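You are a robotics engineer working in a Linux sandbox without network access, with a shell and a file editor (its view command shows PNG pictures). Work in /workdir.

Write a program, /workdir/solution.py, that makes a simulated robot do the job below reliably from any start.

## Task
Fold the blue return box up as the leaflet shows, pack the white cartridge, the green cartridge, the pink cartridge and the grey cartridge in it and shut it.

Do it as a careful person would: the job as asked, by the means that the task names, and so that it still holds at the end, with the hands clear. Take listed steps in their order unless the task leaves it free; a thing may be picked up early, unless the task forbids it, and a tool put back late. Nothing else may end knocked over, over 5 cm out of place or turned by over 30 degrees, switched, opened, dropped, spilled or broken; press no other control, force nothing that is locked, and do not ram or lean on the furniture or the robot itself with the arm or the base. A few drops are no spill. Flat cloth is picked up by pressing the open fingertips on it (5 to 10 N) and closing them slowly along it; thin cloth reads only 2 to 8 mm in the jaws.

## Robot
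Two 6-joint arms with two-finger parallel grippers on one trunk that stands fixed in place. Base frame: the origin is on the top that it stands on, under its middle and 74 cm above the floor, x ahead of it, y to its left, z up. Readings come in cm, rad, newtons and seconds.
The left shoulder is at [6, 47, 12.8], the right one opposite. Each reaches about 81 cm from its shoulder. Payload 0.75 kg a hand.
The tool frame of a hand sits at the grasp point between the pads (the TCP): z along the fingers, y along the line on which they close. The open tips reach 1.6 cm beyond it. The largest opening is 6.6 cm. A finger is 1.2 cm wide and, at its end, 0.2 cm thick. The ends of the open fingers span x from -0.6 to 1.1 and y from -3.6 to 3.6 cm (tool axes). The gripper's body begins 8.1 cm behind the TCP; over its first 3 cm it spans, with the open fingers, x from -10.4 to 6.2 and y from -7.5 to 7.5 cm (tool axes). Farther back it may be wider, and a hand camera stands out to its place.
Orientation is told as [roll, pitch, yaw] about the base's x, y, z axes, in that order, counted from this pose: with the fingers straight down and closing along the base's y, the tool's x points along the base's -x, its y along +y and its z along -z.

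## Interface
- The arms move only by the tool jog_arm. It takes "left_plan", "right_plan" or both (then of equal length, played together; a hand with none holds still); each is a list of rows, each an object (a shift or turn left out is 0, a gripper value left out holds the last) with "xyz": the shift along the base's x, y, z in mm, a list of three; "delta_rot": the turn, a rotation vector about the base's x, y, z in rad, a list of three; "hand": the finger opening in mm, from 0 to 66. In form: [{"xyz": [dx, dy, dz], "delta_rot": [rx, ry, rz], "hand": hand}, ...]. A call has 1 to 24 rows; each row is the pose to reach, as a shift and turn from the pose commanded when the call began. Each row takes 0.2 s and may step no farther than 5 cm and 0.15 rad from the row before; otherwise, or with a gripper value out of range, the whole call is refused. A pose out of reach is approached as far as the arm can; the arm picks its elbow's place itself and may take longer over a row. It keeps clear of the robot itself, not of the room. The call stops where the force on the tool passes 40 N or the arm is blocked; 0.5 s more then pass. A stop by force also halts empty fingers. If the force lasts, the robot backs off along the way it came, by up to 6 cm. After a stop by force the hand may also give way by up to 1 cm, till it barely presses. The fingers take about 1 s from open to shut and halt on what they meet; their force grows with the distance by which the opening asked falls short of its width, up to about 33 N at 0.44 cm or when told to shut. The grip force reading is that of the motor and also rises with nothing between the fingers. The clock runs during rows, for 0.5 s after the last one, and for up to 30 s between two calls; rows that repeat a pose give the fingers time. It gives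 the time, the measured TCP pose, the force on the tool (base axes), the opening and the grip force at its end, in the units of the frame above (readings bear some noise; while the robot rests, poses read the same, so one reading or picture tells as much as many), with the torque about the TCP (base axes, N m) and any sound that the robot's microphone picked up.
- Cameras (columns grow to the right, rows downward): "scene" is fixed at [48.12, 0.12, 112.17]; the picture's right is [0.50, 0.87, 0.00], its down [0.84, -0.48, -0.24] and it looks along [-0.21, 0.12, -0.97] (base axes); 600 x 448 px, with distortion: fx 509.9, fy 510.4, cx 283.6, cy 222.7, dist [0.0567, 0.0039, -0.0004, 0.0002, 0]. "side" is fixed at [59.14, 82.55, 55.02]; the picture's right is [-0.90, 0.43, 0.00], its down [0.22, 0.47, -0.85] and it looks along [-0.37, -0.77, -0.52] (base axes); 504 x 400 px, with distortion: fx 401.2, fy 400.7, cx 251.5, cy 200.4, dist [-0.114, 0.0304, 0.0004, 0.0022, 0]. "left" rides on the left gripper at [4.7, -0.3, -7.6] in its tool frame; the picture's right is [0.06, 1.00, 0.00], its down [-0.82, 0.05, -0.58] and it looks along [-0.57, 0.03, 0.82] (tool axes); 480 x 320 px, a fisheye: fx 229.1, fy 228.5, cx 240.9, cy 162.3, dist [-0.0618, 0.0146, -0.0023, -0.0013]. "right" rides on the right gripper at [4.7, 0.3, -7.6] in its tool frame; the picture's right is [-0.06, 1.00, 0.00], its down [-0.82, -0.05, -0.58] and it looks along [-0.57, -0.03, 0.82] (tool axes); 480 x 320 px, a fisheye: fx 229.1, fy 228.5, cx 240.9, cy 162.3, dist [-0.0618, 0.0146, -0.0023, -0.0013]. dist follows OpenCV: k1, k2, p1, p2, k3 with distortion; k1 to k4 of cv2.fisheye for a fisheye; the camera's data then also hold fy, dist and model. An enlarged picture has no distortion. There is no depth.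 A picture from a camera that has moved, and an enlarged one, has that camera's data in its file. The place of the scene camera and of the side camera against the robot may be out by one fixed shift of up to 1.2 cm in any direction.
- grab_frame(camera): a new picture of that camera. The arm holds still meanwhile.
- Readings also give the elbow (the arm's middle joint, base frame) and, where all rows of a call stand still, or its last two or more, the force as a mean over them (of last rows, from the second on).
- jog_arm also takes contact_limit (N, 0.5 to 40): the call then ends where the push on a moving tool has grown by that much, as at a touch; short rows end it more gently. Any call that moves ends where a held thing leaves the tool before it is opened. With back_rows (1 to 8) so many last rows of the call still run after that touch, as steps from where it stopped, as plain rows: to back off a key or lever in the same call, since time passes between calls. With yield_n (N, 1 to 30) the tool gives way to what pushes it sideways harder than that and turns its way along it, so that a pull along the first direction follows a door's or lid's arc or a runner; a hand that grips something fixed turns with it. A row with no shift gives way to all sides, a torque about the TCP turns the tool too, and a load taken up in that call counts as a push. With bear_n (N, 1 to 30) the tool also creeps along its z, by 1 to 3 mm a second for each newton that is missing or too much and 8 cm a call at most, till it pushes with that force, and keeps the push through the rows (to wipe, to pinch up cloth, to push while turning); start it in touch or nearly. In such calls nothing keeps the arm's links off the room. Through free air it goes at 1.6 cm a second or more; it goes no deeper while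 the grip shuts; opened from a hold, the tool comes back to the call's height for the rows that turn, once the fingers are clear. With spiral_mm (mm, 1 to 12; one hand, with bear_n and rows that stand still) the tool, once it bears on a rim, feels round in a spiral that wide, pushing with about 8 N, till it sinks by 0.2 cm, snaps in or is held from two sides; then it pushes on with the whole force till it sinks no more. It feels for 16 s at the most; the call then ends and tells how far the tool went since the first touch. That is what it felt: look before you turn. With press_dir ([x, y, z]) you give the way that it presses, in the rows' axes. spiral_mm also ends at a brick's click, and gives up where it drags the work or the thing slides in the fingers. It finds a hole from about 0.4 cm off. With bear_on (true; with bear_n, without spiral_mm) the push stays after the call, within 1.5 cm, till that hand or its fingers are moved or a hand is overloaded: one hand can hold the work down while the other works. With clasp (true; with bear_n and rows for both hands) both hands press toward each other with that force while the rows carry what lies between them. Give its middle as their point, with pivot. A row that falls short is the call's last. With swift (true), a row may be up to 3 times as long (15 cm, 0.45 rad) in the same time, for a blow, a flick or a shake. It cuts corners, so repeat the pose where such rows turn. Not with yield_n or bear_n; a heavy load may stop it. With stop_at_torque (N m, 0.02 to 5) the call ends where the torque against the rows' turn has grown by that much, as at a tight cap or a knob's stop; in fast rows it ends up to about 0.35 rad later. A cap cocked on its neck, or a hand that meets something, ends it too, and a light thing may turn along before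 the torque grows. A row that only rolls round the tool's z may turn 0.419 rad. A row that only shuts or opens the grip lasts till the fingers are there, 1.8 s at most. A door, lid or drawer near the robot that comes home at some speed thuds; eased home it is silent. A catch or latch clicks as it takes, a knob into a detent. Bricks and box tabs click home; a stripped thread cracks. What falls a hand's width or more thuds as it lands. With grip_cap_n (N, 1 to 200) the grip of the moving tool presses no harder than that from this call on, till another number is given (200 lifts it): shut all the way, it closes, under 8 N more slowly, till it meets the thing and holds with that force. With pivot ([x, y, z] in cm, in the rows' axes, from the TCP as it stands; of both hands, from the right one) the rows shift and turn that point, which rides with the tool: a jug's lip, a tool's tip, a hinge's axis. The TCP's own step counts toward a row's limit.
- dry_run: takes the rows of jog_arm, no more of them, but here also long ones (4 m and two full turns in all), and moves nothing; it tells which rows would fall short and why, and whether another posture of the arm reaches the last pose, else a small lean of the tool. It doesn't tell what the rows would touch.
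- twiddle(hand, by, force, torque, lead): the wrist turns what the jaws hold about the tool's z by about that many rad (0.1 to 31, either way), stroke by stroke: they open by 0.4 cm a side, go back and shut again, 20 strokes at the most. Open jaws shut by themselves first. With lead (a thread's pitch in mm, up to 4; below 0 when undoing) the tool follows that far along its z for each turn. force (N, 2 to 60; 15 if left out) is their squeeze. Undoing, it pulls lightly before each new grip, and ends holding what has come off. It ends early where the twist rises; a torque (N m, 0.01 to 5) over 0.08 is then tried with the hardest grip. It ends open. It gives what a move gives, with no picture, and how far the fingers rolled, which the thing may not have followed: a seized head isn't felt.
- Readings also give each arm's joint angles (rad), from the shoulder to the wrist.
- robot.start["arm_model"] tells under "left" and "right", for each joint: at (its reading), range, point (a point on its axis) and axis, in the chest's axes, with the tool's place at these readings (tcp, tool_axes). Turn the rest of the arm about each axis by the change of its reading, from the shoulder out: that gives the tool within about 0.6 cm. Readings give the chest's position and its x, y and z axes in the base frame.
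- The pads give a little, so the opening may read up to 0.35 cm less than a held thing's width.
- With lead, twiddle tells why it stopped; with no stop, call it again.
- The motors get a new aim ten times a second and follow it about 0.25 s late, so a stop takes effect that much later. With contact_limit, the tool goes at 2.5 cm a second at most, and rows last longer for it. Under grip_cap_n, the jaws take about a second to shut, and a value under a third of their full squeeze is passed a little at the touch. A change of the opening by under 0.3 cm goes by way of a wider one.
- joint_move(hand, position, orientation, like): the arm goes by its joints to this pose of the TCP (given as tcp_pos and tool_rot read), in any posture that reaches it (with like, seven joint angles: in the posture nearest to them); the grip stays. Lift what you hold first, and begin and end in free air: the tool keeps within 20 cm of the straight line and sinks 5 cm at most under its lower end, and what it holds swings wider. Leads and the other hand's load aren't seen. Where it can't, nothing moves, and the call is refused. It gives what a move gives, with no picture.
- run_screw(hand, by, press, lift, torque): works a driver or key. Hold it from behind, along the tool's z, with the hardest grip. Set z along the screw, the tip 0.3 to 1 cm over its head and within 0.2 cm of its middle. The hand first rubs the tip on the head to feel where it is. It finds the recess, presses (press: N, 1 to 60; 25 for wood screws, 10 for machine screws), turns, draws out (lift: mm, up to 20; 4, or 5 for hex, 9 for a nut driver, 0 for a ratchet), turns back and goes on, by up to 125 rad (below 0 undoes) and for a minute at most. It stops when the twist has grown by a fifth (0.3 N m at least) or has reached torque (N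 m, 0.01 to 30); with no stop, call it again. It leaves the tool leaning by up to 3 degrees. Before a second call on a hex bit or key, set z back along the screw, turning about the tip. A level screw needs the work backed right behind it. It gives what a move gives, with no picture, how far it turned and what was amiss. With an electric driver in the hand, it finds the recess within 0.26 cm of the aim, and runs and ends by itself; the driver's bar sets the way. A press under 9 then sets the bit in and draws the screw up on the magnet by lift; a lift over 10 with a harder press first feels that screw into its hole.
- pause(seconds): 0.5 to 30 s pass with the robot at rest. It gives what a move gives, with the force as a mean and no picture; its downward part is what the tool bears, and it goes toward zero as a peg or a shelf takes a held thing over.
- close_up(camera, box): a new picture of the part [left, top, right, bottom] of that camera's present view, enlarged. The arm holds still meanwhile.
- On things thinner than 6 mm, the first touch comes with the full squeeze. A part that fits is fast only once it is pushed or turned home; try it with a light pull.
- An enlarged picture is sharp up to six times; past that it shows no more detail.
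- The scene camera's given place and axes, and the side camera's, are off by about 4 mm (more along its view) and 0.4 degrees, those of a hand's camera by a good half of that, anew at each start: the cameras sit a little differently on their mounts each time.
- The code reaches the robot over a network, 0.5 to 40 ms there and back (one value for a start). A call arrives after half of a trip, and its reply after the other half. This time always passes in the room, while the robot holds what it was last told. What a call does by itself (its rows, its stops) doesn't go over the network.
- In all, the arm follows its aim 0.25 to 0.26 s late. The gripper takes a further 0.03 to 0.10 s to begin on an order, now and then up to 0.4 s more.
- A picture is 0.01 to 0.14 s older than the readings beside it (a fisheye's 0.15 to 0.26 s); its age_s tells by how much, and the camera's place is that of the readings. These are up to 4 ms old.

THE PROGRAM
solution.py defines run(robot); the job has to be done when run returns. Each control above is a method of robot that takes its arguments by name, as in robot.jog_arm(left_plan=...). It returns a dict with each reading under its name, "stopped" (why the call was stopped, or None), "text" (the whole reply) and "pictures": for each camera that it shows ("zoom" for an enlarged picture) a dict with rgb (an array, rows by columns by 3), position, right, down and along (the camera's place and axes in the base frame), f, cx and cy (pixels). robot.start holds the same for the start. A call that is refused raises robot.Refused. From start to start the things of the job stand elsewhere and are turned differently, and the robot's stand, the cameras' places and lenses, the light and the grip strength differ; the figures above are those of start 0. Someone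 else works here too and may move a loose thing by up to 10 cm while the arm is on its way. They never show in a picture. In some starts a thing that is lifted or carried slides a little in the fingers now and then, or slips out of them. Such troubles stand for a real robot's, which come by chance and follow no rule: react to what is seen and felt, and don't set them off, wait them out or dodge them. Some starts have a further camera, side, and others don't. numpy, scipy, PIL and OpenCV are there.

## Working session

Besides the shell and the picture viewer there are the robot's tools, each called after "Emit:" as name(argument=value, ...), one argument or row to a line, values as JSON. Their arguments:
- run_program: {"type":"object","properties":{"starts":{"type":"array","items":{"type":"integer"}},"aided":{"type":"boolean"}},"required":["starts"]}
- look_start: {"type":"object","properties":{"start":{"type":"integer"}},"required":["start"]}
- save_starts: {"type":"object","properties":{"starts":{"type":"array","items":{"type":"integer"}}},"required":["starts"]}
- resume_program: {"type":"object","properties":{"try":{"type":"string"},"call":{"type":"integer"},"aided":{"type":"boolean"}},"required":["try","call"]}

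Start 0 reads:
t: 0.0
left_tcp_pos: [32.72, 41.5, 31.62]
left_tool_rot: [0.002, 0.007, 0.0]
left_ft_force: [0.7, 0.2, 0.5]
left_wrist_torque: [0.04, 0.03, 0.01]
left_finger_gap: 6.6
left_finger_force: 0.0
left_joint angles: [0.204, -0.243, 0.0, 1.536, 0.0, 1.857, 0.204]
left_elbow: [4.53, 47.17, 43.3]
right_tcp_pos: [39.57, -46.96, 20.44]
right_tool_rot: [0.0, 0.012, 0.003]
right_ft_force: [-0.4, -0.4, -0.3]
right_wrist_torque: [-0.01, 0.0, -0.01]
right_finger_gap: 6.6
right_finger_force: 0.1
right_joint angles: [0.0, -0.066, 0.0, 1.73, 0.0, 1.492, -0.003]
right_elbow: [10.14, -46.91, 42.93]
chest position: [-0.03, 0.0, 12.82]
chest axes: [[1.0, 0.0, 0.0], [0.0, 1.0, 0.0], [0.0, 0.0, 1.0]]
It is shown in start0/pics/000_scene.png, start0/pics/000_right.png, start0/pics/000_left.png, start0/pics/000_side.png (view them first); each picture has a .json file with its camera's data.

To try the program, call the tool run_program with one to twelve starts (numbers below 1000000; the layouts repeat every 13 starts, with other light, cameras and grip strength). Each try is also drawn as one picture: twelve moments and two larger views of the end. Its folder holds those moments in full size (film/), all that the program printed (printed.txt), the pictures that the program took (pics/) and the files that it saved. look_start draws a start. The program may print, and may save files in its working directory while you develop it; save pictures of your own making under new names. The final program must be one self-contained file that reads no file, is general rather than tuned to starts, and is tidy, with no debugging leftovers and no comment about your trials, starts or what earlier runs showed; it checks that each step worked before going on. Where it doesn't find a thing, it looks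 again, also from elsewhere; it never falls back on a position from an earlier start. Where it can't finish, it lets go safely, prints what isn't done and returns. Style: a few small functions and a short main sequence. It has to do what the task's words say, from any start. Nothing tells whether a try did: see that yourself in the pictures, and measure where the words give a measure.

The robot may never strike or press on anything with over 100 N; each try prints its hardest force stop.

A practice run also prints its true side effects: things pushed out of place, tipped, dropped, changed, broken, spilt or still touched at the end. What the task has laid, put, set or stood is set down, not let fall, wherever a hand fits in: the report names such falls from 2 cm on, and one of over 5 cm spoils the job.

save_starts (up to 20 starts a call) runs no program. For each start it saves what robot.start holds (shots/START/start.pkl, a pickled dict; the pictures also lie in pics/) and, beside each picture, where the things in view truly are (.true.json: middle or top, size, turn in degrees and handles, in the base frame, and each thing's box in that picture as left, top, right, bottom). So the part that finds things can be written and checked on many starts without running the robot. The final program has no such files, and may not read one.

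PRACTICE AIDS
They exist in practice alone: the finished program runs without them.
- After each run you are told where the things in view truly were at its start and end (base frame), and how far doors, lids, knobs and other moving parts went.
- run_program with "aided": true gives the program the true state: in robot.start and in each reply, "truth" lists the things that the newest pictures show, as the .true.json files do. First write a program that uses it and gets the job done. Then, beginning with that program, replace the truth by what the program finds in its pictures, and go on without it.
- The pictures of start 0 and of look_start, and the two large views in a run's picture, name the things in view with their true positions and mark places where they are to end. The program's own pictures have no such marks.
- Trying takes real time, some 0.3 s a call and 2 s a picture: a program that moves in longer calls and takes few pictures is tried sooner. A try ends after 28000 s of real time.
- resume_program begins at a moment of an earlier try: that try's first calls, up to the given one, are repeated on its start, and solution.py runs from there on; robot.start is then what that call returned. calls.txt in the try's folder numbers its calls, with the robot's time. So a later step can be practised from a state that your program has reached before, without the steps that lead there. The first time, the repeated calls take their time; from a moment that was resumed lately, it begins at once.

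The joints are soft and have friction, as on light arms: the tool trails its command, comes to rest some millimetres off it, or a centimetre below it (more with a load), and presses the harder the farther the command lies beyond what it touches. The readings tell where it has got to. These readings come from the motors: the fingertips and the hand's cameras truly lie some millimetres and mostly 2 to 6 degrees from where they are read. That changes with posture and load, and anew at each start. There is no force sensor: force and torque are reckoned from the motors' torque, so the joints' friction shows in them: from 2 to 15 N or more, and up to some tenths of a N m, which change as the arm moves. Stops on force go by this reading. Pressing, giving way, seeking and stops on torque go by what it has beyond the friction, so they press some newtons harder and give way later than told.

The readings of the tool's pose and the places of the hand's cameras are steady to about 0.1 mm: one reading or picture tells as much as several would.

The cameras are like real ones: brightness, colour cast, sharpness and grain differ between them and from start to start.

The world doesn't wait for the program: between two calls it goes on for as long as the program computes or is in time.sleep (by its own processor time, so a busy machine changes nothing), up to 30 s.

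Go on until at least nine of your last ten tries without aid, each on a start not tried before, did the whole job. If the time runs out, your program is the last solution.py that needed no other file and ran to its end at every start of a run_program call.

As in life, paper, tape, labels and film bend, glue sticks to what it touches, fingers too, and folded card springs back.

```bash
cd /workdir; ls -laR . | head -60; cat start0/pics/*.json; nproc; free -g; python3 -V; pip list 2>/dev/null
```

```text
.:
total 16
drwxr-xr-x  4 agent agent 4096 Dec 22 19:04 .
drwxr-xr-x 22 root  root  4096 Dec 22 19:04 ..
drwxr-xr-x  2 agent agent 4096 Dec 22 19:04 pics
drwxr-xr-x  3 agent agent 4096 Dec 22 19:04 start0

./pics:
total 8
drwxr-xr-x 2 agent agent 4096 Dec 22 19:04 .
drwxr-xr-x 4 agent agent 4096 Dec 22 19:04 ..

./start0:
total 12
drwxr-xr-x 3 agent agent 4096 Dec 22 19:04 .
drwxr-xr-x 4 agent agent 4096 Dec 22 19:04 ..
drwxr-xr-x 2 agent agent 4096 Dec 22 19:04 pics

./start0/pics:
total 1028
drwxr-xr-x 2 agent agent   4096 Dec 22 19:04 .
drwxr-xr-x 3 agent agent   4096 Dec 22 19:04 ..
-rw-r--r-- 1 agent agent    270 Jan  1  1970 000_left.json
-rw-r--r-- 1 agent agent 187802 Jan  1  1970 000_left.png
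-rw-r--r-- 1 agent agent    275 Jan  1  1970 000_right.json
-rw-r--r-- 1 agent agent 175772 Jan  1  1970 000_right.png
-rw-r--r-- 1 agent agent    272 Jan  1  1970 000_scene.json
-rw-r--r-- 1 agent agent 381107 Jan  1  1970 000_scene.png
-rw-r--r-- 1 agent agent    270 Jan  1  1970 000_side.json
-rw-r--r-- 1 agent agent 277433 Jan  1  1970 000_side.png
{"position": [28.07, 41.13, 39.1], "right": [-0.0591, 0.9983, 0.0017], "down": [0.82, 0.0476, 0.5704], "along": [0.5693, 0.0351, -0.8214], "f": 229.1, "cx": 240.9, "cy": 162.3, "fy": 228.5, "dist": [-0.0618, 0.0146, -0.0023, -0.0013], "model": "fisheye", "age_s": 0.156}{"position": [34.99, -46.7, 27.88], "right": [0.0583, 0.9983, -0.0005], "down": [0.8227, -0.0477, 0.5665], "along": [0.5654, -0.0334, -0.8242], "f": 229.1, "cx": 240.9, "cy": 162.3, "fy": 228.5, "dist": [-0.0618, 0.0146, -0.0023, -0.0013], "model": "fisheye", "age_s": 0.191}{"position": [48.12, 0.12, 112.17], "right": [0.4978, 0.8673, 0.0], "down": [0.8415, -0.4831, -0.2418], "along": [-0.2097, 0.1204, -0.9703], "f": 509.9, "cx": 283.6, "cy": 222.7, "fy": 510.4, "dist": [0.0567, 0.0039, -0.0004, 0.0002, 0], "model": "radial", "age_s": 0.026}{"position": [59.14, 82.55, 55.02], "right": [-0.904, 0.4276, 0.0], "down": [0.2217, 0.4688, -0.855], "along": [-0.3656, -0.7729, -0.5186], "f": 401.2, "cx": 251.5, "cy": 200.4, "fy": 400.7, "dist": [-0.114, 0.0304, 0.0004, 0.0022, 0], "model": "radial", "age_s": 0.039}2
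               total        used        free      shared  buff/cache   available
Mem:               3           0           3           0           0           3
Swap:              0           0           0
Python 3.13.15
```

View /workdir/start0/pics/000_scene.png

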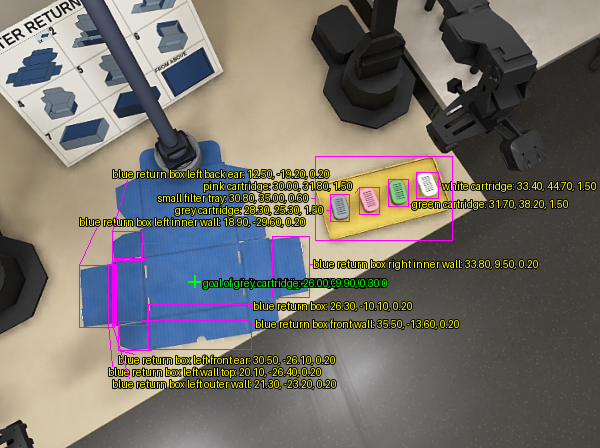

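View /workdir/start0/pics/000_side.png

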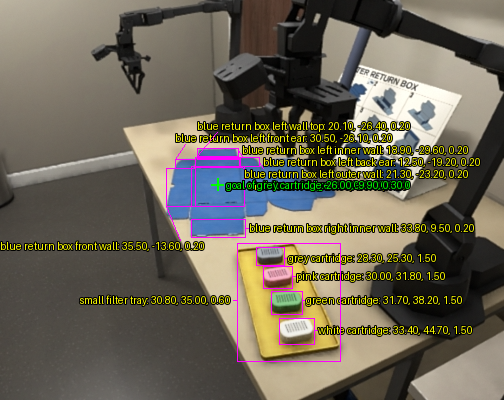

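View /workdir/start0/pics/000_left.png

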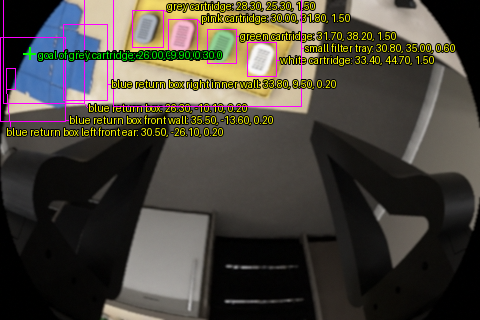

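View /workdir/start0/pics/000_right.png

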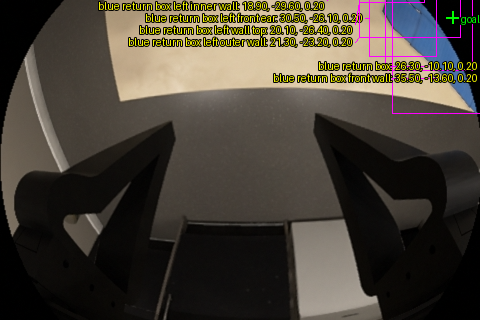

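Emit:
save_starts(
  starts=[0,1,2,3,4,5,6,7,8,9,10,11,12],
)

```text
shots/0: start.pkl, pics/000_scene.true.json, pics/000_right.true.json, pics/000_left.true.json, pics/000_side.true.json
shots/1: start.pkl, pics/000_scene.true.json, pics/000_right.true.json, pics/000_left.true.json, pics/000_side.true.json
shots/2: start.pkl, pics/000_scene.true.json, pics/000_right.true.json, pics/000_left.true.json, pics/000_side.true.json
shots/3: start.pkl, pics/000_scene.true.json, pics/000_right.true.json, pics/000_left.true.json, pics/000_side.true.json
shots/4: start.pkl, pics/000_scene.true.json, pics/000_right.true.json, pics/000_left.true.json, pics/000_side.true.json
shots/5: start.pkl, pics/000_scene.true.json, pics/000_right.true.json, pics/000_left.true.json, pics/000_side.true.json
shots/6: start.pkl, pics/000_scene.true.json, pics/000_right.true.json, pics/000_left.true.json, pics/000_side.true.json
shots/7: start.pkl, pics/000_scene.true.json, pics/000_right.true.json, pics/000_left.true.json, pics/000_side.true.json
shots/8: start.pkl, pics/000_scene.true.json, pics/000_right.true.json, pics/000_left.true.json, pics/000_side.true.json
shots/9: start.pkl, pics/000_scene.true.json, pics/000_right.true.json, pics/000_left.true.json, pics/000_side.true.json
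shots/10: start.pkl, pics/000_scene.true.json, pics/000_right.true.json, pics/000_left.true.json, pics/000_side.true.json
shots/11: start.pkl, pics/000_scene.true.json, pics/000_right.true.json, pics/000_left.true.json, pics/000_side.true.json
shots/12: start.pkl, pics/000_scene.true.json, pics/000_right.true.json, pics/000_left.true.json, pics/000_side.true.json
```

```bash
cd /workdir; ls -R shots | head -40; python3 -c "import cv2, scipy, numpy, PIL; print(cv2.__version__, scipy.__version__, numpy.__version__, PIL.__version__)"; python3 -c "import matplotlib; print(matplotlib.__version__)"; python3 -c "import mujoco"; which gcc g++ cc
```

```text
shots:
0
1
10
11
12
2
3
4
5
6
7
8
9

shots/0:
pics
start.pkl

shots/0/pics:
000_left.json
000_left.png
000_left.true.json
000_right.json
000_right.png
000_right.true.json
000_scene.json
000_scene.png
000_scene.true.json
000_side.json
000_side.png
000_side.true.json

shots/1:
pics
start.pkl

shots/1/pics:
000_left.json
000_left.png
4.12.0 1.16.1 2.3.5 12.3.0Traceback (most recent call last):
  File "<string>", line 1, in <module>
    import matplotlib; print(matplotlib.__version__)
    ^^^^^^^^^^^^^^^^^
ModuleNotFoundError: No module named 'matplotlib'
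which: no gcc in (/usr/local/sbin:/usr/local/bin:/usr/sbin:/usr/bin:/sbin:/bin)
which: no g++ in (/usr/local/sbin:/usr/local/bin:/usr/sbin:/usr/bin:/sbin:/bin)
which: no cc in (/usr/local/sbin:/usr/local/bin:/usr/sbin:/usr/bin:/sbin:/bin)
```

```bash
cd /workdir; cat shots/0/pics/000_scene.true.json; echo; python3 -c "
import pickle
s=pickle.load(open('shots/0/start.pkl','rb'))
for k,v in s.items():
    if k=='pictures':
        for c,p in v.items(): print(c,{a:(b if a!='rgb' else b.shape) for a,b in p.items()})
    else: print(k,repr(v))
"
```

```text
{"time_s": 0.0, "things": [{"name": "blue return box", "centre": [26.3, -10.1, 0.2], "size": [21.6, 13.3, 0.3], "yaw": 69.0, "tilt": 0, "foot_top_z": [0.0, 0.3], "box": [141, 243, 249, 320]}, {"name": "white cartridge", "centre": [33.4, 44.7, 1.5], "size": [5.5, 3.5, 2.1], "yaw": 168.0, "tilt": 0, "foot_top_z": [0.4, 2.5], "box": [416, 172, 438, 198]}, {"name": "blue return box inside", "top": [26.0, -9.9, 0.3], "size": [17.2, 10.6], "yaw": 69.0}, {"name": "green cartridge", "centre": [31.7, 38.2, 1.5], "size": [5.5, 3.5, 2.1], "yaw": 162.0, "tilt": 0, "foot_top_z": [0.4, 2.5], "box": [388, 179, 408, 206]}, {"name": "pink cartridge", "centre": [30.0, 31.8, 1.5], "size": [5.5, 3.5, 2.1], "yaw": 168.0, "tilt": 0, "foot_top_z": [0.4, 2.5], "box": [359, 187, 379, 214]}, {"name": "grey cartridge", "centre": [28.3, 25.3, 1.5], "size": [5.5, 3.5, 2.1], "yaw": 162.0, "tilt": 0, "foot_top_z": [0.4, 2.5], "box": [330, 194, 349, 221]}, {"name": "blue return box left front ear", "centre": [30.5, -26.1, 0.2], "handles": [[29.3, -28.3, 0.2]], "moves": "turns", "axis": [-0.93, 0.36, 0.0], "pivot": [31.8, -23.4, 0.2], "now": -0.0, "shut_open": [90.0, 0.0], "box": [118, 321, 151, 350]}, {"name": "small filter tray", "centre": [30.8, 35.0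, 0.6], "size": [13.0, 28.0, 1.1], "yaw": 165.0, "tilt": 0, "foot_top_z": [0.0, 1.1], "box": [315, 156, 452, 240]}, {"name": "blue return box left inner wall", "centre": [18.9, -29.6, 0.2], "handles": [[18.0, -31.8, 0.2]], "moves": "turns", "axis": [-0.93, 0.36, 0.0], "pivot": [20.0, -26.7, 0.2], "now": 0.0, "shut_open": [90.0, 0.0], "box": [79, 265, 114, 327]}, {"name": "blue return box left wall top", "centre": [20.1, -26.4, 0.2], "moves": "turns", "axis": [-0.93, 0.36, 0.0], "pivot": [20.2, -26.1, 0.2], "now": 0.0, "shut_open": [90.0, 0.0], "box": [108, 264, 116, 323]}, {"name": "blue return box left outer wall", "centre": [21.3, -23.2, 0.2], "moves": "turns", "axis": [-0.93, 0.36, 0.0], "pivot": [22.5, -20.2, 0.2], "now": 0.0, "shut_open": [90.0, 0.0], "box": [112, 258, 147, 325]}, {"name": "blue return box front wall", "centre": [35.5, -13.6, 0.2], "moves": "turns", "axis": [-0.36, -0.93, 0.0], "pivot": [32.5, -12.5, 0.2], "now": 0.0, "shut_open": [90.0, 0.0], "box": [148, 304, 251, 349]}, {"name": "blue return box left back ear", "centre": [12.5, -19.2, 0.2], "handles": [[12.0, -21.7, 0.2]], "moves": "turns", "axis": [-0.93, 0.36, 0.0], "pivot": [13.4, -16.4, 0.2], "now": 0.0, "shut_open": [90.0, 0.0], "box": [112, 231, 142, 260]}, {"name": "blue return box right inner wall", "centre": [33.8, 9.5, 0.2], "handles": [[34.6, 11.6, 0.2]], "moves": "turns", "axis": [0.93, -0.36, 0.0], "pivot": [32.7, 6.6, 0.2], "now": 0.0, "shut_open": [90.0, 0.0], "box": [272, 236, 309, 297]}]}
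stopped None
text 't: 0.0\nleft_tcp_pos: [32.72, 41.5, 31.62]\nleft_tool_rot: [0.002, 0.007, 0.0]\nleft_ft_force: [0.7, 0.2, 0.5]\nleft_wrist_torque: [0.04, 0.03, 0.01]\nleft_finger_gap: 6.6\nleft_finger_force: 0.0\nleft_joint angles: [0.204, -0.243, 0.0, 1.536, 0.0, 1.857, 0.204]\nleft_elbow: [4.53, 47.17, 43.3]\nright_tcp_pos: [39.57, -46.96, 20.44]\nright_tool_rot: [0.0, 0.012, 0.003]\nright_ft_force: [-0.4, -0.4, -0.3]\nright_wrist_torque: [-0.01, 0.0, -0.01]\nright_finger_gap: 6.6\nright_finger_force: 0.1\nright_joint angles: [0.0, -0.066, 0.0, 1.73, 0.0, 1.492, -0.003]\nright_elbow: [10.14, -46.91, 42.93]\nchest position: [-0.03, 0.0, 12.82]\nchest axes: [[1.0, 0.0, 0.0], [0.0, 1.0, 0.0], [0.0, 0.0, 1.0]]'
t 0.0
left_tcp_pos [32.72, 41.5, 31.62]
left_tool_rot [0.002, 0.007, 0.0]
left_ft_force [0.7, 0.2, 0.5]
left_wrist_torque [0.04, 0.03, 0.01]
left_finger_gap 6.6
left_finger_force 0.0
left_joint angles [0.204, -0.243, 0.0, 1.536, 0.0, 1.857, 0.204]
left_elbow [4.53, 47.17, 43.3]
right_tcp_pos [39.57, -46.96, 20.44]
right_tool_rot [0.0, 0.012, 0.003]
right_ft_force [-0.4, -0.4, -0.3]
right_wrist_torque [-0.01, 0.0, -0.01]
right_finger_gap 6.6
right_finger_force 0.1
right_joint angles [0.0, -0.066, 0.0, 1.73, 0.0, 1.492, -0.003]
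right_elbow [10.14, -46.91, 42.93]
chest position [-0.03, 0.0, 12.82]
chest axes [[1.0, 0.0, 0.0], [0.0, 1.0, 0.0], [0.0, 0.0, 1.0]]
scene {'position': array([ 48.12,   0.12, 112.17]), 'right': array([0.4978, 0.8673, 0.    ]), 'down': array([ 0.8415, -0.4831, -0.2418]), 'along': array([-0.2097,  0.1204, -0.9703]), 'f': 509.9, 'cx': 283.6, 'cy': 222.7, 'fy': 510.4, 'dist': array([ 0.0567,  0.0039, -0.0004,  0.0002,  0.    ]), 'model': 'radial', 'age_s': 0.026, 'rgb': (448, 600, 3)}
right {'position': array([ 34.99, -46.7 ,  27.88]), 'right': array([ 5.830e-02,  9.983e-01, -5.000e-04]), 'down': array([ 0.8227, -0.0477,  0.5665]), 'along': array([ 0.5654, -0.0334, -0.8242]), 'f': 229.1, 'cx': 240.9, 'cy': 162.3, 'fy': 228.5, 'dist': array([-0.0618,  0.0146, -0.0023, -0.0013]), 'model': 'fisheye', 'age_s': 0.191, 'rgb': (320, 480, 3)}
left {'position': array([28.07, 41.13, 39.1 ]), 'right': array([-0.0591,  0.9983,  0.0017]), 'down': array([0.82  , 0.0476, 0.5704]), 'along': array([ 0.5693,  0.0351, -0.8214]), 'f': 229.1, 'cx': 240.9, 'cy': 162.3, 'fy': 228.5, 'dist': array([-0.0618,  0.0146, -0.0023, -0.0013]), 'model': 'fisheye', 'age_s': 0.156, 'rgb': (320, 480, 3)}
side {'position': array([59.14, 82.55, 55.02]), 'right': array([-0.904 ,  0.4276,  0.    ]), 'down': array([ 0.2217,  0.4688, -0.855 ]), 'along': array([-0.3656, -0.7729, -0.5186]), 'f': 401.2, 'cx': 251.5, 'cy': 200.4, 'fy': 400.7, 'dist': array([-0.114 ,  0.0304,  0.0004,  0.0022,  0.    ]), 'model': 'radial', 'age_s': 0.039, 'rgb': (400, 504, 3)}
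arm_model {'left': {'at': [0.20403, -0.2426, 0.0, 1.53554, -0.00035, 1.85651, 0.20385], 'range': [[-3.05433, 3.05433], [-1.81514, 1.22173], [0.0, 0.0], [0.03491, 3.10669], [-3.05433, 3.05433], [-1.8326, 2.19911], [-3.05433, 3.05433]], 'point': [[6.0, 47.0, -4.8], [6.0, 47.0, 0.0], [6.0, 47.0, 0.0], [4.61, 47.29, 30.56], [23.44, 43.39, 36.04], [32.86, 41.45, 38.78], [32.78, 41.47, 28.31]], 'axis': [[0.0, 0.0, -1.0], [0.2025, 0.9793, 0.0], [0.0, 0.0, 0.0], [0.2025, 0.9793, 0.0], [-0.9417, 0.1948, -0.2742], [0.2024, 0.9793, 0.0003], [0.0077, -0.0019, 1.0]], 'slides': [False, False, False, False, False, False, False], 'tcp': [32.71, 41.48, 18.81], 'tool_axes': [[-1.0, -0.0008, 0.0069], [-0.0008, 1.0, 0.0019], [-0.0069, 0.0019, -1.0]]}, 'right': {'at': [0.00035, -0.06685, 0.0, 1.72892, 0.0007, 1.49208, -0.00332], 'range': [[-3.05433, 3.05433], [-1.81514, 1.22173], [0.0, 0.0], [0.03491, 3.10669], [-3.05433, 3.05433], [-1.8326, 2.19911], [-3.05433, 3.05433]], 'point': [[6.0, -47.0, -4.8], [6.0, -47.0, 0.0], [6.0, -47.0, 0.0], [9.94, -47.0, 30.33], [29.85, -46.99, 28.51], [39.81, -46.99, 27.6], [39.68, -46.98, 17.13]], 'axis': [[0.0, 0.0, 1.0], [-0.0004, 1.0, 0.0], [0.0, 0.0, 0.0], [-0.0004, 1.0, 0.0], [0.9958, 0.0004, -0.091], [-0.0003, 1.0, 0.0008], [-0.0125, 0.0008, -0.9999]], 'slides': [False, False, False, False, False, False, False], 'tcp': [39.57, -46.97, 7.63], 'tool_axes': [[-0.9999, -0.0028, 0.0117], [-0.0028, 1.0, 0.0008], [-0.0117, 0.0008, -0.9999]]}}
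```

```bash
cd /workdir; mkdir -p view; python3 -c "
import cv2, numpy as np
ims=[]
for i in range(13):
    im=cv2.imread(f'shots/{i}/pics/000_scene.png'); print(i, im.shape)
    im=cv2.resize(im,(600,448)); cv2.putText(im,str(i),(5,440),0,1,(0,0,255),2); ims.append(im)
ims+= [ims[0]*0]*5
cv2.imwrite('view/a.png',np.vstack([np.hstack(ims[r*3:r*3+3]) for r in range(2)]))
cv2.imwrite('view/b.png',np.vstack([np.hstack(ims[r*3:r*3+3]) for r in range(2,5)]))
"
```

```text
0 (448, 600, 3)
1 (448, 600, 3)
2 (448, 600, 3)
3 (448, 600, 3)
4 (448, 600, 3)
5 (448, 600, 3)
6 (448, 600, 3)
7 (448, 600, 3)
8 (448, 600, 3)
9 (448, 600, 3)
10 (448, 600, 3)
11 (448, 600, 3)
12 (448, 600, 3)
```

View /workdir/view/a.png

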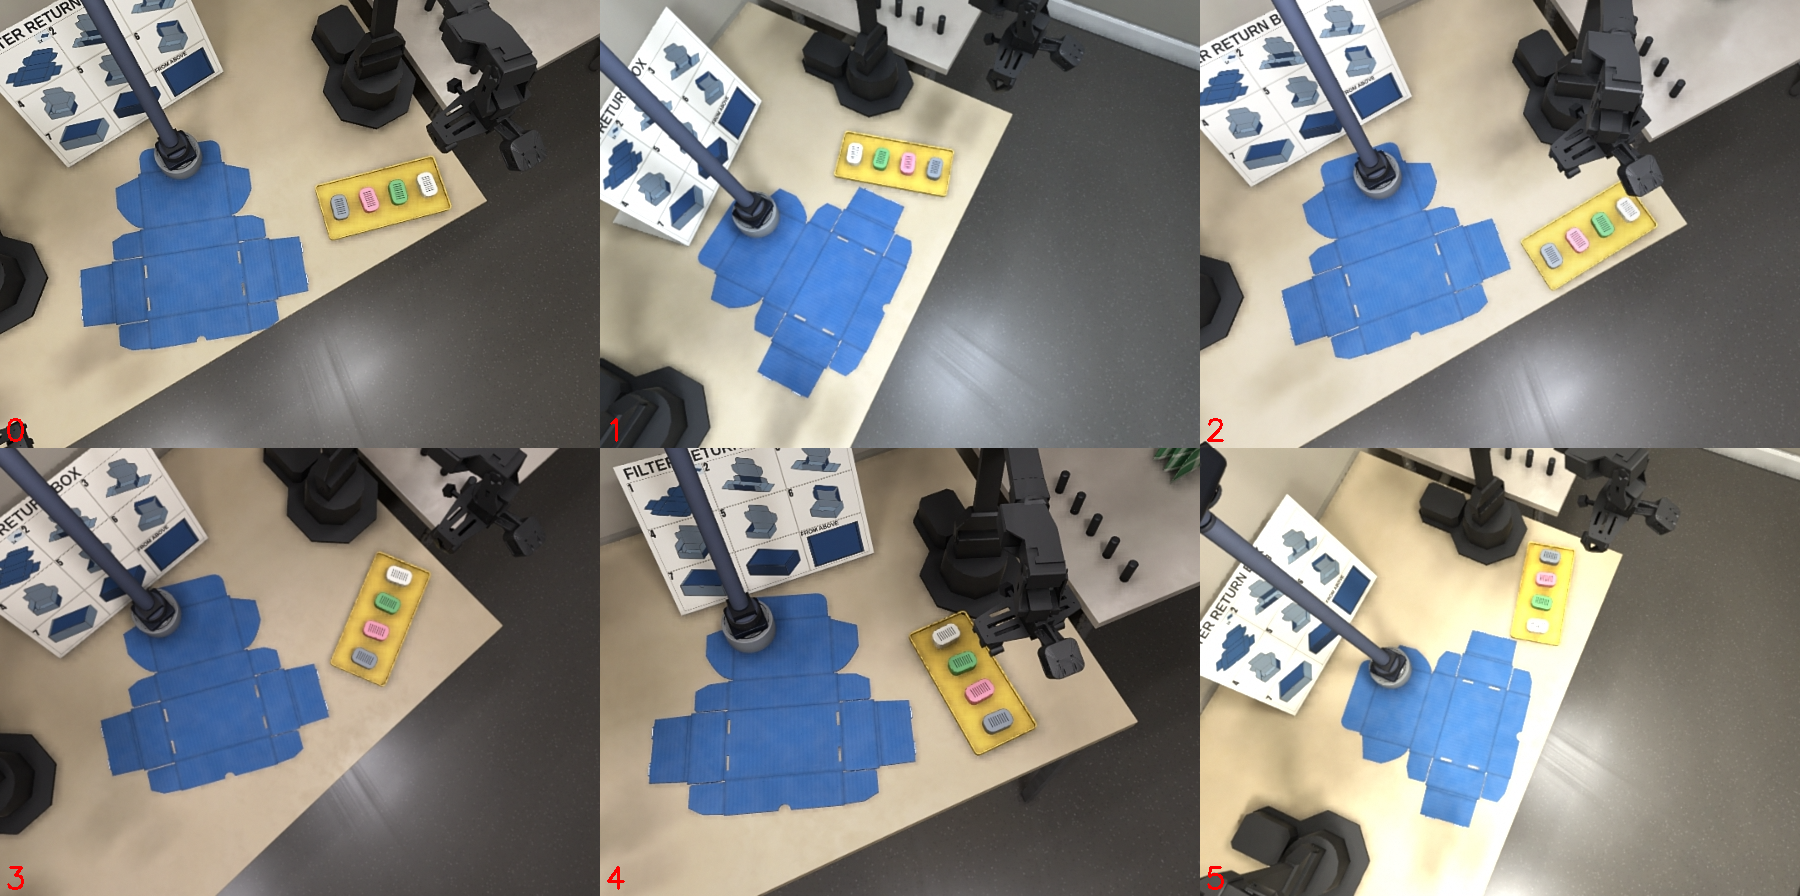

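View /workdir/view/b.png

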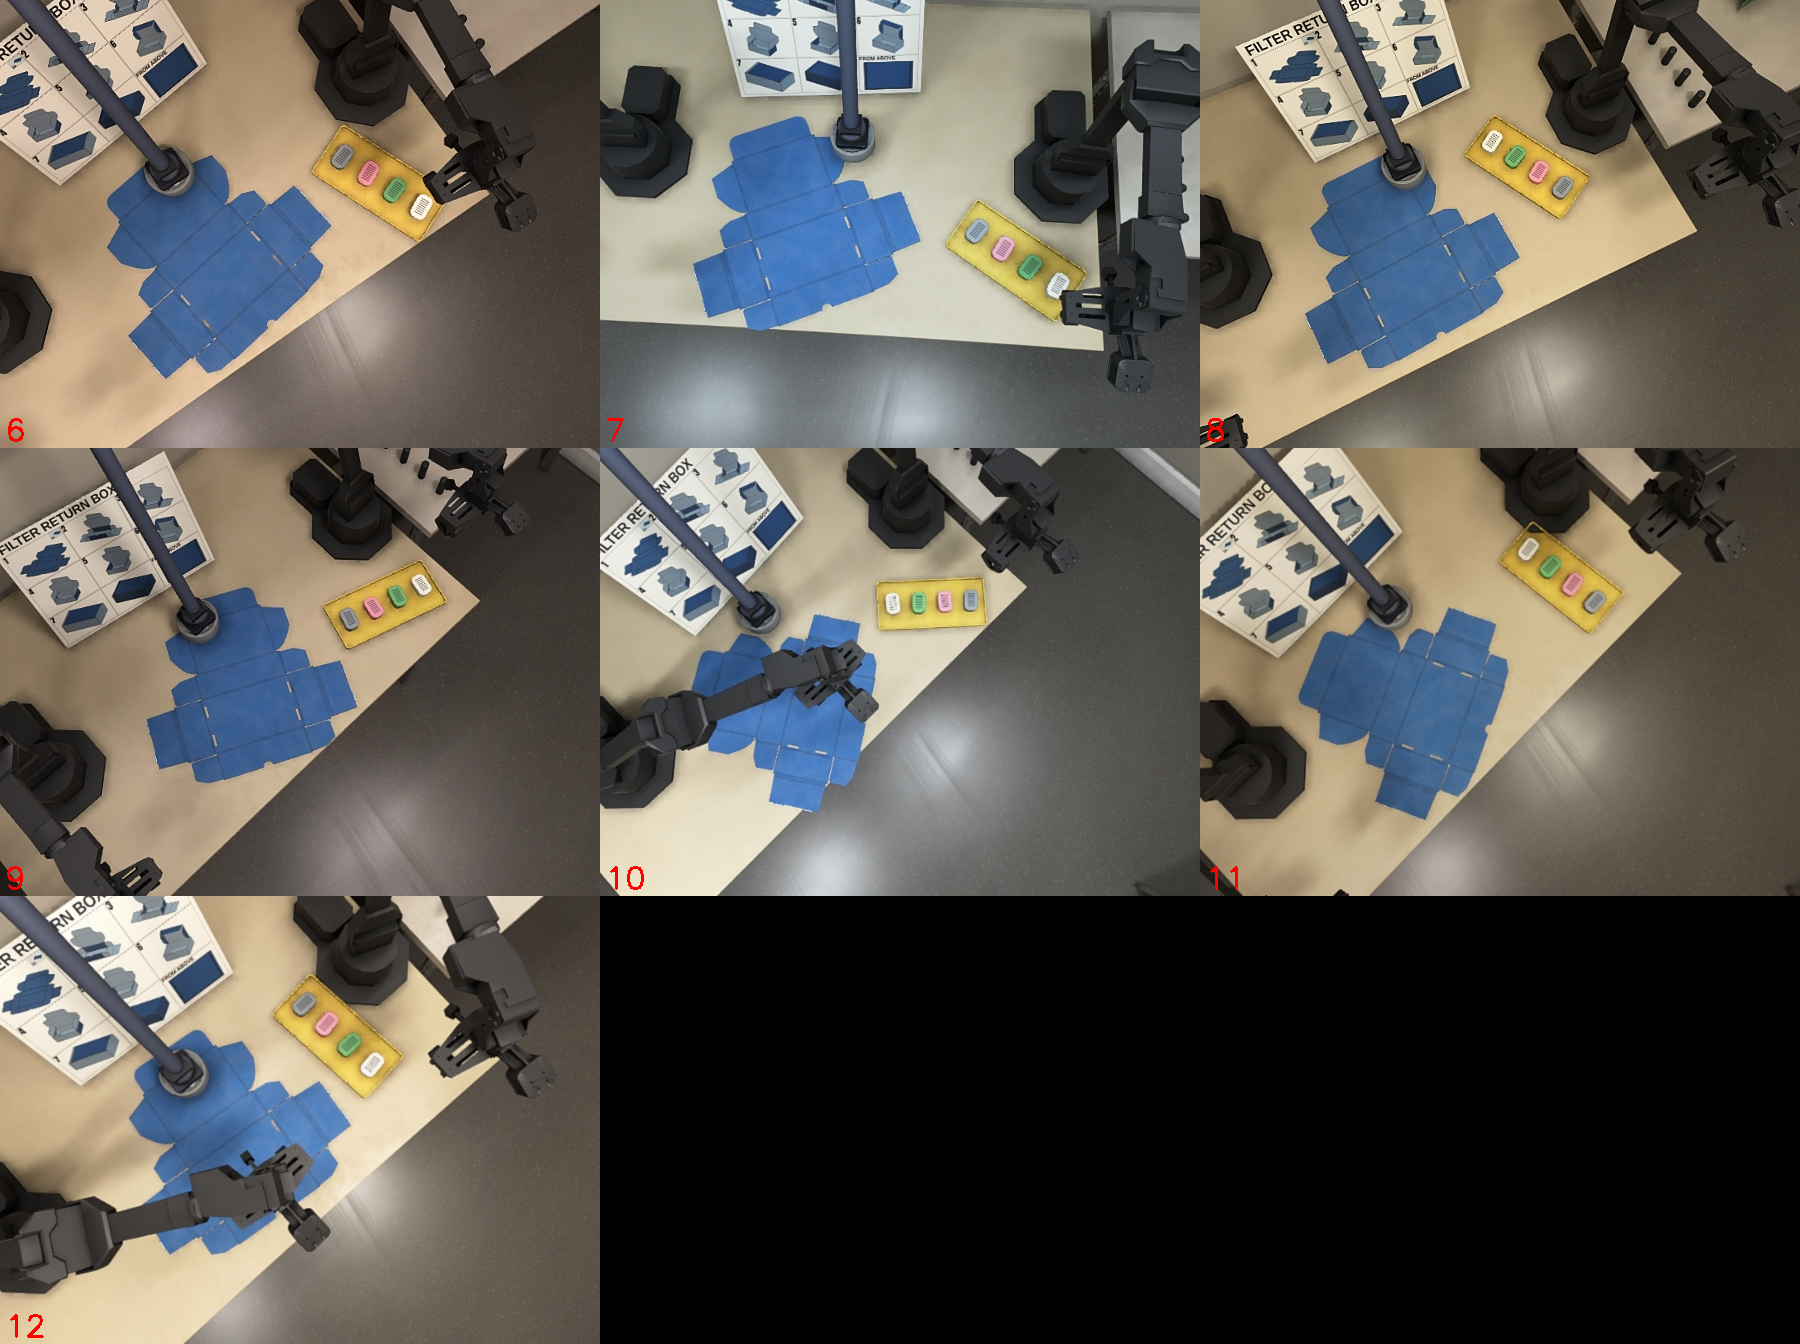

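```bash
cd /workdir; python3 -c "
import json,pickle,glob
for i in range(13):
    s=pickle.load(open(f'shots/{i}/start.pkl','rb'))
    T={}
    for f in glob.glob(f'shots/{i}/pics/*.true.json'):
        for t in json.load(open(f))['things']: T[t['name']]=t
    print(i, list(s['pictures']), s['pictures']['scene']['position'], s['left_tcp_pos'], s['right_tcp_pos'], s['chest position'], s['arm_model']['left']['point'][1])
    for n,t in T.items():
        if 'size' in t: print('    ',n,t.get('centre',t.get('top')),t['size'],t['yaw'])
    print('     ',[n[16:] for n,t in T.items() if 'size' not in t])
"
```

```text
0 ['scene', 'right', 'left', 'side'] [ 48.12   0.12 112.17] [32.72, 41.5, 31.62] [39.57, -46.96, 20.44] [-0.03, 0.0, 12.82] [6.0, 47.0, 0.0]
     blue return box [26.3, -10.1, 0.2] [21.6, 13.3, 0.3] 69.0
     white cartridge [33.4, 44.7, 1.5] [5.5, 3.5, 2.1] 168.0
     blue return box inside [26.0, -9.9, 0.3] [17.2, 10.6] 69.0
     green cartridge [31.7, 38.2, 1.5] [5.5, 3.5, 2.1] 162.0
     pink cartridge [30.0, 31.8, 1.5] [5.5, 3.5, 2.1] 168.0
     grey cartridge [28.3, 25.3, 1.5] [5.5, 3.5, 2.1] 162.0
     small filter tray [30.8, 35.0, 0.6] [13.0, 28.0, 1.1] 165.0
      ['left front ear', 'left inner wall', 'left wall top', 'left outer wall', 'front wall', 'left back ear', 'right inner wall']
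1 ['scene', 'right', 'left', 'side'] [ 44.97 -24.45 107.11] [38.54, 43.37, 26.02] [39.58, -46.99, 20.43] [0.0, 0.0, 12.8] [6.0, 47.0, 0.0]
     blue return box [24.1, -5.6, 0.2] [21.6, 13.3, 0.3] 91.0
     white cartridge [12.6, 25.0, 1.5] [5.5, 3.5, 2.1] -71.0
     blue return box inside [23.7, -5.6, 0.3] [17.2, 10.6] 91.0
     green cartridge [19.0, 26.8, 1.5] [5.5, 3.5, 2.1] -77.0
     pink cartridge [25.5, 28.7, 1.5] [5.5, 3.5, 2.1] -71.0
     grey cartridge [31.9, 30.5, 1.5] [5.5, 3.5, 2.1] -77.0
     small filter tray [22.3, 27.8, 0.6] [13.0, 28.0, 1.1] -74.0
      ['left inner wall', 'left wall top', 'left front ear', 'left outer wall', 'right inner wall', 'left back ear', 'right wall top', 'right front ear']
2 ['scene', 'right', 'left', 'side'] [ 48.73  -0.3  112.58] [28.22, 30.94, 33.67] [39.58, -47.02, 20.44] [0.0, 0.01, 12.79] [6.0, 47.0, 0.0]
     blue return box [22.8, -6.9, 0.2] [21.6, 13.3, 0.3] 80.0
     white cartridge [34.0, 44.6, 1.5] [5.5, 3.5, 2.1] -175.0
     blue return box inside [22.4, -6.8, 0.3] [17.2, 10.6] 80.0
     green cartridge [34.2, 37.9, 1.5] [5.5, 3.5, 2.1] 179.0
     pink cartridge [34.5, 31.2, 1.5] [5.5, 3.5, 2.1] -175.0
     grey cartridge [34.7, 24.5, 1.5] [5.5, 3.5, 2.1] 179.0
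     small filter tray [34.4, 34.6, 0.6] [13.0, 28.0, 1.1] -178.0
      ['left front ear', 'left inner wall', 'left wall top', 'right inner wall', 'left outer wall', 'right wall top', 'right outer wall', 'right back ear', 'right front ear']
3 ['scene', 'right', 'left', 'side'] [ 39.05   1.52 110.29] [32.54, 49.78, 23.44] [39.59, -46.99, 20.46] [0.0, 0.01, 12.83] [6.0, 47.0, 0.0]
     blue return box [25.6, -5.8, 0.2] [21.6, 13.3, 0.3] 63.0
     white cartridge [29.5, 45.2, 1.5] [5.5, 3.5, 2.1] -153.0
     blue return box inside [25.3, -5.6, 0.3] [17.2, 10.6] 63.0
     green cartridge [32.2, 39.1, 1.5] [5.5, 3.5, 2.1] -159.0
     pink cartridge [35.0, 33.0, 1.5] [5.5, 3.5, 2.1] -153.0
     grey cartridge [37.8, 26.9, 1.5] [5.5, 3.5, 2.1] -159.0
     small filter tray [33.6, 36.1, 0.6] [13.0, 28.0, 1.1] -156.0
      ['left front ear', 'left inner wall', 'left wall top', 'left outer wall', 'front wall', 'right inner wall']
4 ['scene', 'right', 'left', 'side'] [ 65.    -0.24 107.21] [32.92, 36.53, 23.49] [39.57, -46.97, 20.42] [0.0, -0.0, 12.79] [6.0, 47.0, 0.0]
     blue return box [24.5, -1.9, 0.2] [21.6, 13.3, 0.3] 71.0
     white cartridge [17.7, 34.9, 1.5] [5.5, 3.5, 2.1] -85.0
     blue return box inside [24.1, -1.8, 0.3] [17.2, 10.6] 71.0
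     green cartridge [24.4, 35.1, 1.5] [5.5, 3.5, 2.1] -91.0
     pink cartridge [31.1, 35.3, 1.5] [5.5, 3.5, 2.1] -85.0
     grey cartridge [37.8, 35.5, 1.5] [5.5, 3.5, 2.1] -91.0
     small filter tray [27.7, 35.2, 0.6] [13.0, 28.0, 1.1] -88.0
      ['right inner wall', 'right wall top', 'right outer wall', 'right back ear', 'left front ear', 'right front ear', 'right lid wing', 'left inner wall', 'left wall top']
5 ['scene', 'right', 'left', 'side'] [ 33.59 -16.68 114.  ] [34.34, 37.69, 30.99] [39.6, -47.01, 20.44] [0.0, 0.0, 12.79] [6.0, 47.0, 0.0]
     blue return box [24.2, -4.3, 0.2] [21.6, 13.3, 0.3] 99.0
     white cartridge [29.7, 25.7, 1.5] [5.5, 3.5, 2.1] 16.0
     blue return box inside [23.8, -4.4, 0.3] [17.2, 10.6] 99.0
     green cartridge [28.2, 32.3, 1.5] [5.5, 3.5, 2.1] 10.0
     pink cartridge [26.7, 38.8, 1.5] [5.5, 3.5, 2.1] 16.0
     grey cartridge [25.2, 45.3, 1.5] [5.5, 3.5, 2.1] 10.0
     small filter tray [27.5, 35.5, 0.6] [13.0, 28.0, 1.1] 13.0
      ['left inner wall', 'left wall top', 'left front ear', 'left outer wall', 'right inner wall', 'right front ear', 'left back ear', 'right wall top', 'right outer wall']
6 ['scene', 'right', 'left', 'side'] [ 32.85   7.44 116.17] [34.98, 40.5, 25.98] [39.59, -47.03, 20.49] [0.02, 0.01, 12.81] [6.0, 47.0, 0.0]
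     blue return box [26.6, -2.1, 0.2] [21.6, 13.3, 0.3] 98.0
     white cartridge [36.8, 40.4, 1.5] [5.5, 3.5, 2.1] 115.0
     blue return box inside [26.2, -2.2, 0.3] [17.2, 10.6] 98.0
     green cartridge [30.6, 37.9, 1.5] [5.5, 3.5, 2.1] 109.0
     pink cartridge [24.4, 35.3, 1.5] [5.5, 3.5, 2.1] 115.0
     grey cartridge [18.2, 32.8, 1.5] [5.5, 3.5, 2.1] 109.0
     small filter tray [27.5, 36.6, 0.6] [13.0, 28.0, 1.1] 112.0
      ['left inner wall', 'right inner wall', 'left wall top', 'right wall top', 'right front ear', 'left outer wall', 'left front ear', 'right outer wall', 'left back ear']
7 ['scene', 'right', 'left', 'side'] [ 46.95  10.02 110.28] [37.96, 42.74, 24.55] [39.6, -46.98, 20.4] [-0.0, -0.01, 12.8] [6.0, 47.0, 0.0]
     blue return box [26.3, -7.9, 0.2] [21.6, 13.3, 0.3] 114.0
     white cartridge [30.5, 45.3, 1.5] [5.5, 3.5, 2.1] 151.0
     blue return box inside [25.9, -8.1, 0.3] [17.2, 10.6] 114.0
     green cartridge [26.9, 39.7, 1.5] [5.5, 3.5, 2.1] 145.0
     pink cartridge [23.3, 34.0, 1.5] [5.5, 3.5, 2.1] 151.0
     grey cartridge [19.7, 28.4, 1.5] [5.5, 3.5, 2.1] 145.0
     small filter tray [25.1, 36.8, 0.6] [13.0, 28.0, 1.1] 148.0
      ['left inner wall', 'left wall top', 'left outer wall', 'left back ear', 'left front ear', 'left lid wing', 'right front ear', 'right inner wall']
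8 ['scene', 'right', 'left', 'side'] [ 44.49  -0.24 109.67] [36.91, 46.23, 30.95] [39.58, -46.97, 20.47] [0.02, 0.01, 12.8] [6.0, 47.0, 0.0]
     blue return box [26.2, -9.1, 0.2] [21.6, 13.3, 0.3] 93.0
     white cartridge [3.0, 21.6, 1.5] [5.5, 3.5, 2.1] -58.0
     blue return box inside [25.8, -9.1, 0.3] [17.2, 10.6] 93.0
     green cartridge [8.9, 24.9, 1.5] [5.5, 3.5, 2.1] -64.0
     pink cartridge [14.7, 28.2, 1.5] [5.5, 3.5, 2.1] -58.0
     grey cartridge [20.6, 31.5, 1.5] [5.5, 3.5, 2.1] -64.0
     small filter tray [11.8, 26.5, 0.6] [13.0, 28.0, 1.1] -61.0
      ['left inner wall', 'left wall top', 'left front ear', 'left outer wall', 'left back ear', 'front wall']
9 ['scene', 'right', 'left', 'side'] [ 54.81 -23.58 141.23] [31.2, 48.67, 28.56] [39.58, -46.94, 20.47] [-0.0, 0.02, 12.81] [6.0, 47.0, 0.0]
     blue return box [25.5, -5.5, 0.2] [21.6, 13.3, 0.3] 64.0
     white cartridge [30.4, 46.5, 1.5] [5.5, 3.5, 2.1] 166.0
     blue return box inside [25.1, -5.4, 0.3] [17.2, 10.6] 64.0
     green cartridge [28.5, 40.1, 1.5] [5.5, 3.5, 2.1] 160.0
     pink cartridge [26.6, 33.7, 1.5] [5.5, 3.5, 2.1] 166.0
     grey cartridge [24.6, 27.3, 1.5] [5.5, 3.5, 2.1] 160.0
     small filter tray [27.5, 36.9, 0.6] [13.0, 28.0, 1.1] 163.0
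      ['left front ear', 'left inner wall', 'left wall top', 'left outer wall', 'front wall']
10 ['scene', 'right', 'left', 'side'] [ 45.57  -1.57 111.81] [35.6, 44.18, 24.69] [28.97, 1.21, 20.47] [-0.0, -0.0, 12.81] [6.0, 47.0, 0.0]
     blue return box [27.6, -6.5, 0.2] [21.6, 13.3, 0.3] 124.0
     white cartridge [21.9, 26.1, 1.5] [5.5, 3.5, 2.1] -39.0
     blue return box inside [27.3, -6.8, 0.3] [17.2, 10.6] 124.0
     green cartridge [26.4, 31.1, 1.5] [5.5, 3.5, 2.1] -45.0
     pink cartridge [30.9, 36.1, 1.5] [5.5, 3.5, 2.1] -39.0
     grey cartridge [35.3, 41.1, 1.5] [5.5, 3.5, 2.1] -45.0
     small filter tray [28.6, 33.6, 0.6] [13.0, 28.0, 1.1] -42.0
      ['front wall', 'right front ear', 'right outer wall', 'right wall top', 'right inner wall', 'back wall', 'right back ear', 'left front ear', 'left outer wall']
11 ['scene', 'right', 'left', 'side'] [ 36.57  -4.82 113.61] [32.72, 40.16, 33.08] [39.6, -46.98, 20.47] [0.03, -0.01, 12.8] [6.0, 47.0, 0.0]
     blue return box [24.8, -9.1, 0.2] [21.6, 13.3, 0.3] 115.0
     white cartridge [13.1, 33.0, 1.5] [5.5, 3.5, 2.1] -82.0
     blue return box inside [24.4, -9.3, 0.3] [17.2, 10.6] 115.0
     green cartridge [19.8, 33.7, 1.5] [5.5, 3.5, 2.1] -88.0
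     pink cartridge [26.5, 34.3, 1.5] [5.5, 3.5, 2.1] -82.0
     grey cartridge [33.2, 34.9, 1.5] [5.5, 3.5, 2.1] -88.0
     small filter tray [23.2, 34.0, 0.6] [13.0, 28.0, 1.1] -85.0
      ['left inner wall', 'left wall top', 'left outer wall', 'left back ear', 'left front ear', 'left lid wing']
12 ['scene', 'right', 'left', 'side'] [27.96  3.23 99.26] [33.34, 37.8, 24.82] [28.96, 0.05, 20.42] [0.01, -0.01, 12.8] [6.0, 47.0, 0.0]
     blue return box [23.8, -3.0, 0.2] [21.6, 13.3, 0.3] 84.0
     white cartridge [25.3, 32.2, 1.5] [5.5, 3.5, 2.1] 99.0
     blue return box inside [23.4, -2.9, 0.3] [17.2, 10.6] 84.0
     green cartridge [18.7, 31.5, 1.5] [5.5, 3.5, 2.1] 93.0
     pink cartridge [12.0, 30.8, 1.5] [5.5, 3.5, 2.1] 99.0
     grey cartridge [5.4, 30.1, 1.5] [5.5, 3.5, 2.1] 93.0
      ['front wall', 'right front ear', 'right outer wall', 'back wall', 'right wall top', 'left front ear', 'left outer wall', 'right back ear', 'right inner wall', 'left wall top']
```

```bash
cd /workdir; cat > solution.py <<'EOF'
import json, numpy as np
from PIL import Image
def run(robot):
    print(json.dumps(robot.start.get("truth")))
    print([m for m in dir(robot) if not m.startswith('_')])
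    for i,b in enumerate([[0,0,280,180],[10,0,150,100],[120,0,260,100],[30,80,170,180],[130,60,280,170],[40,130,330,380],[40,230,200,380],[180,200,330,370],[90,130,280,260]]):
        r=robot.close_up(camera="scene",box=b)
        if i==0: print(r['text']); print({k:(v if k!='rgb' else v.shape) for k,v in r['pictures']['zoom'].items()}); print(r.keys())
    r=robot.close_up(camera="side",box=[300,40,480,200])
    r=robot.close_up(camera="side",box=[120,120,380,280])
EOF
```

```text
(no output)
```

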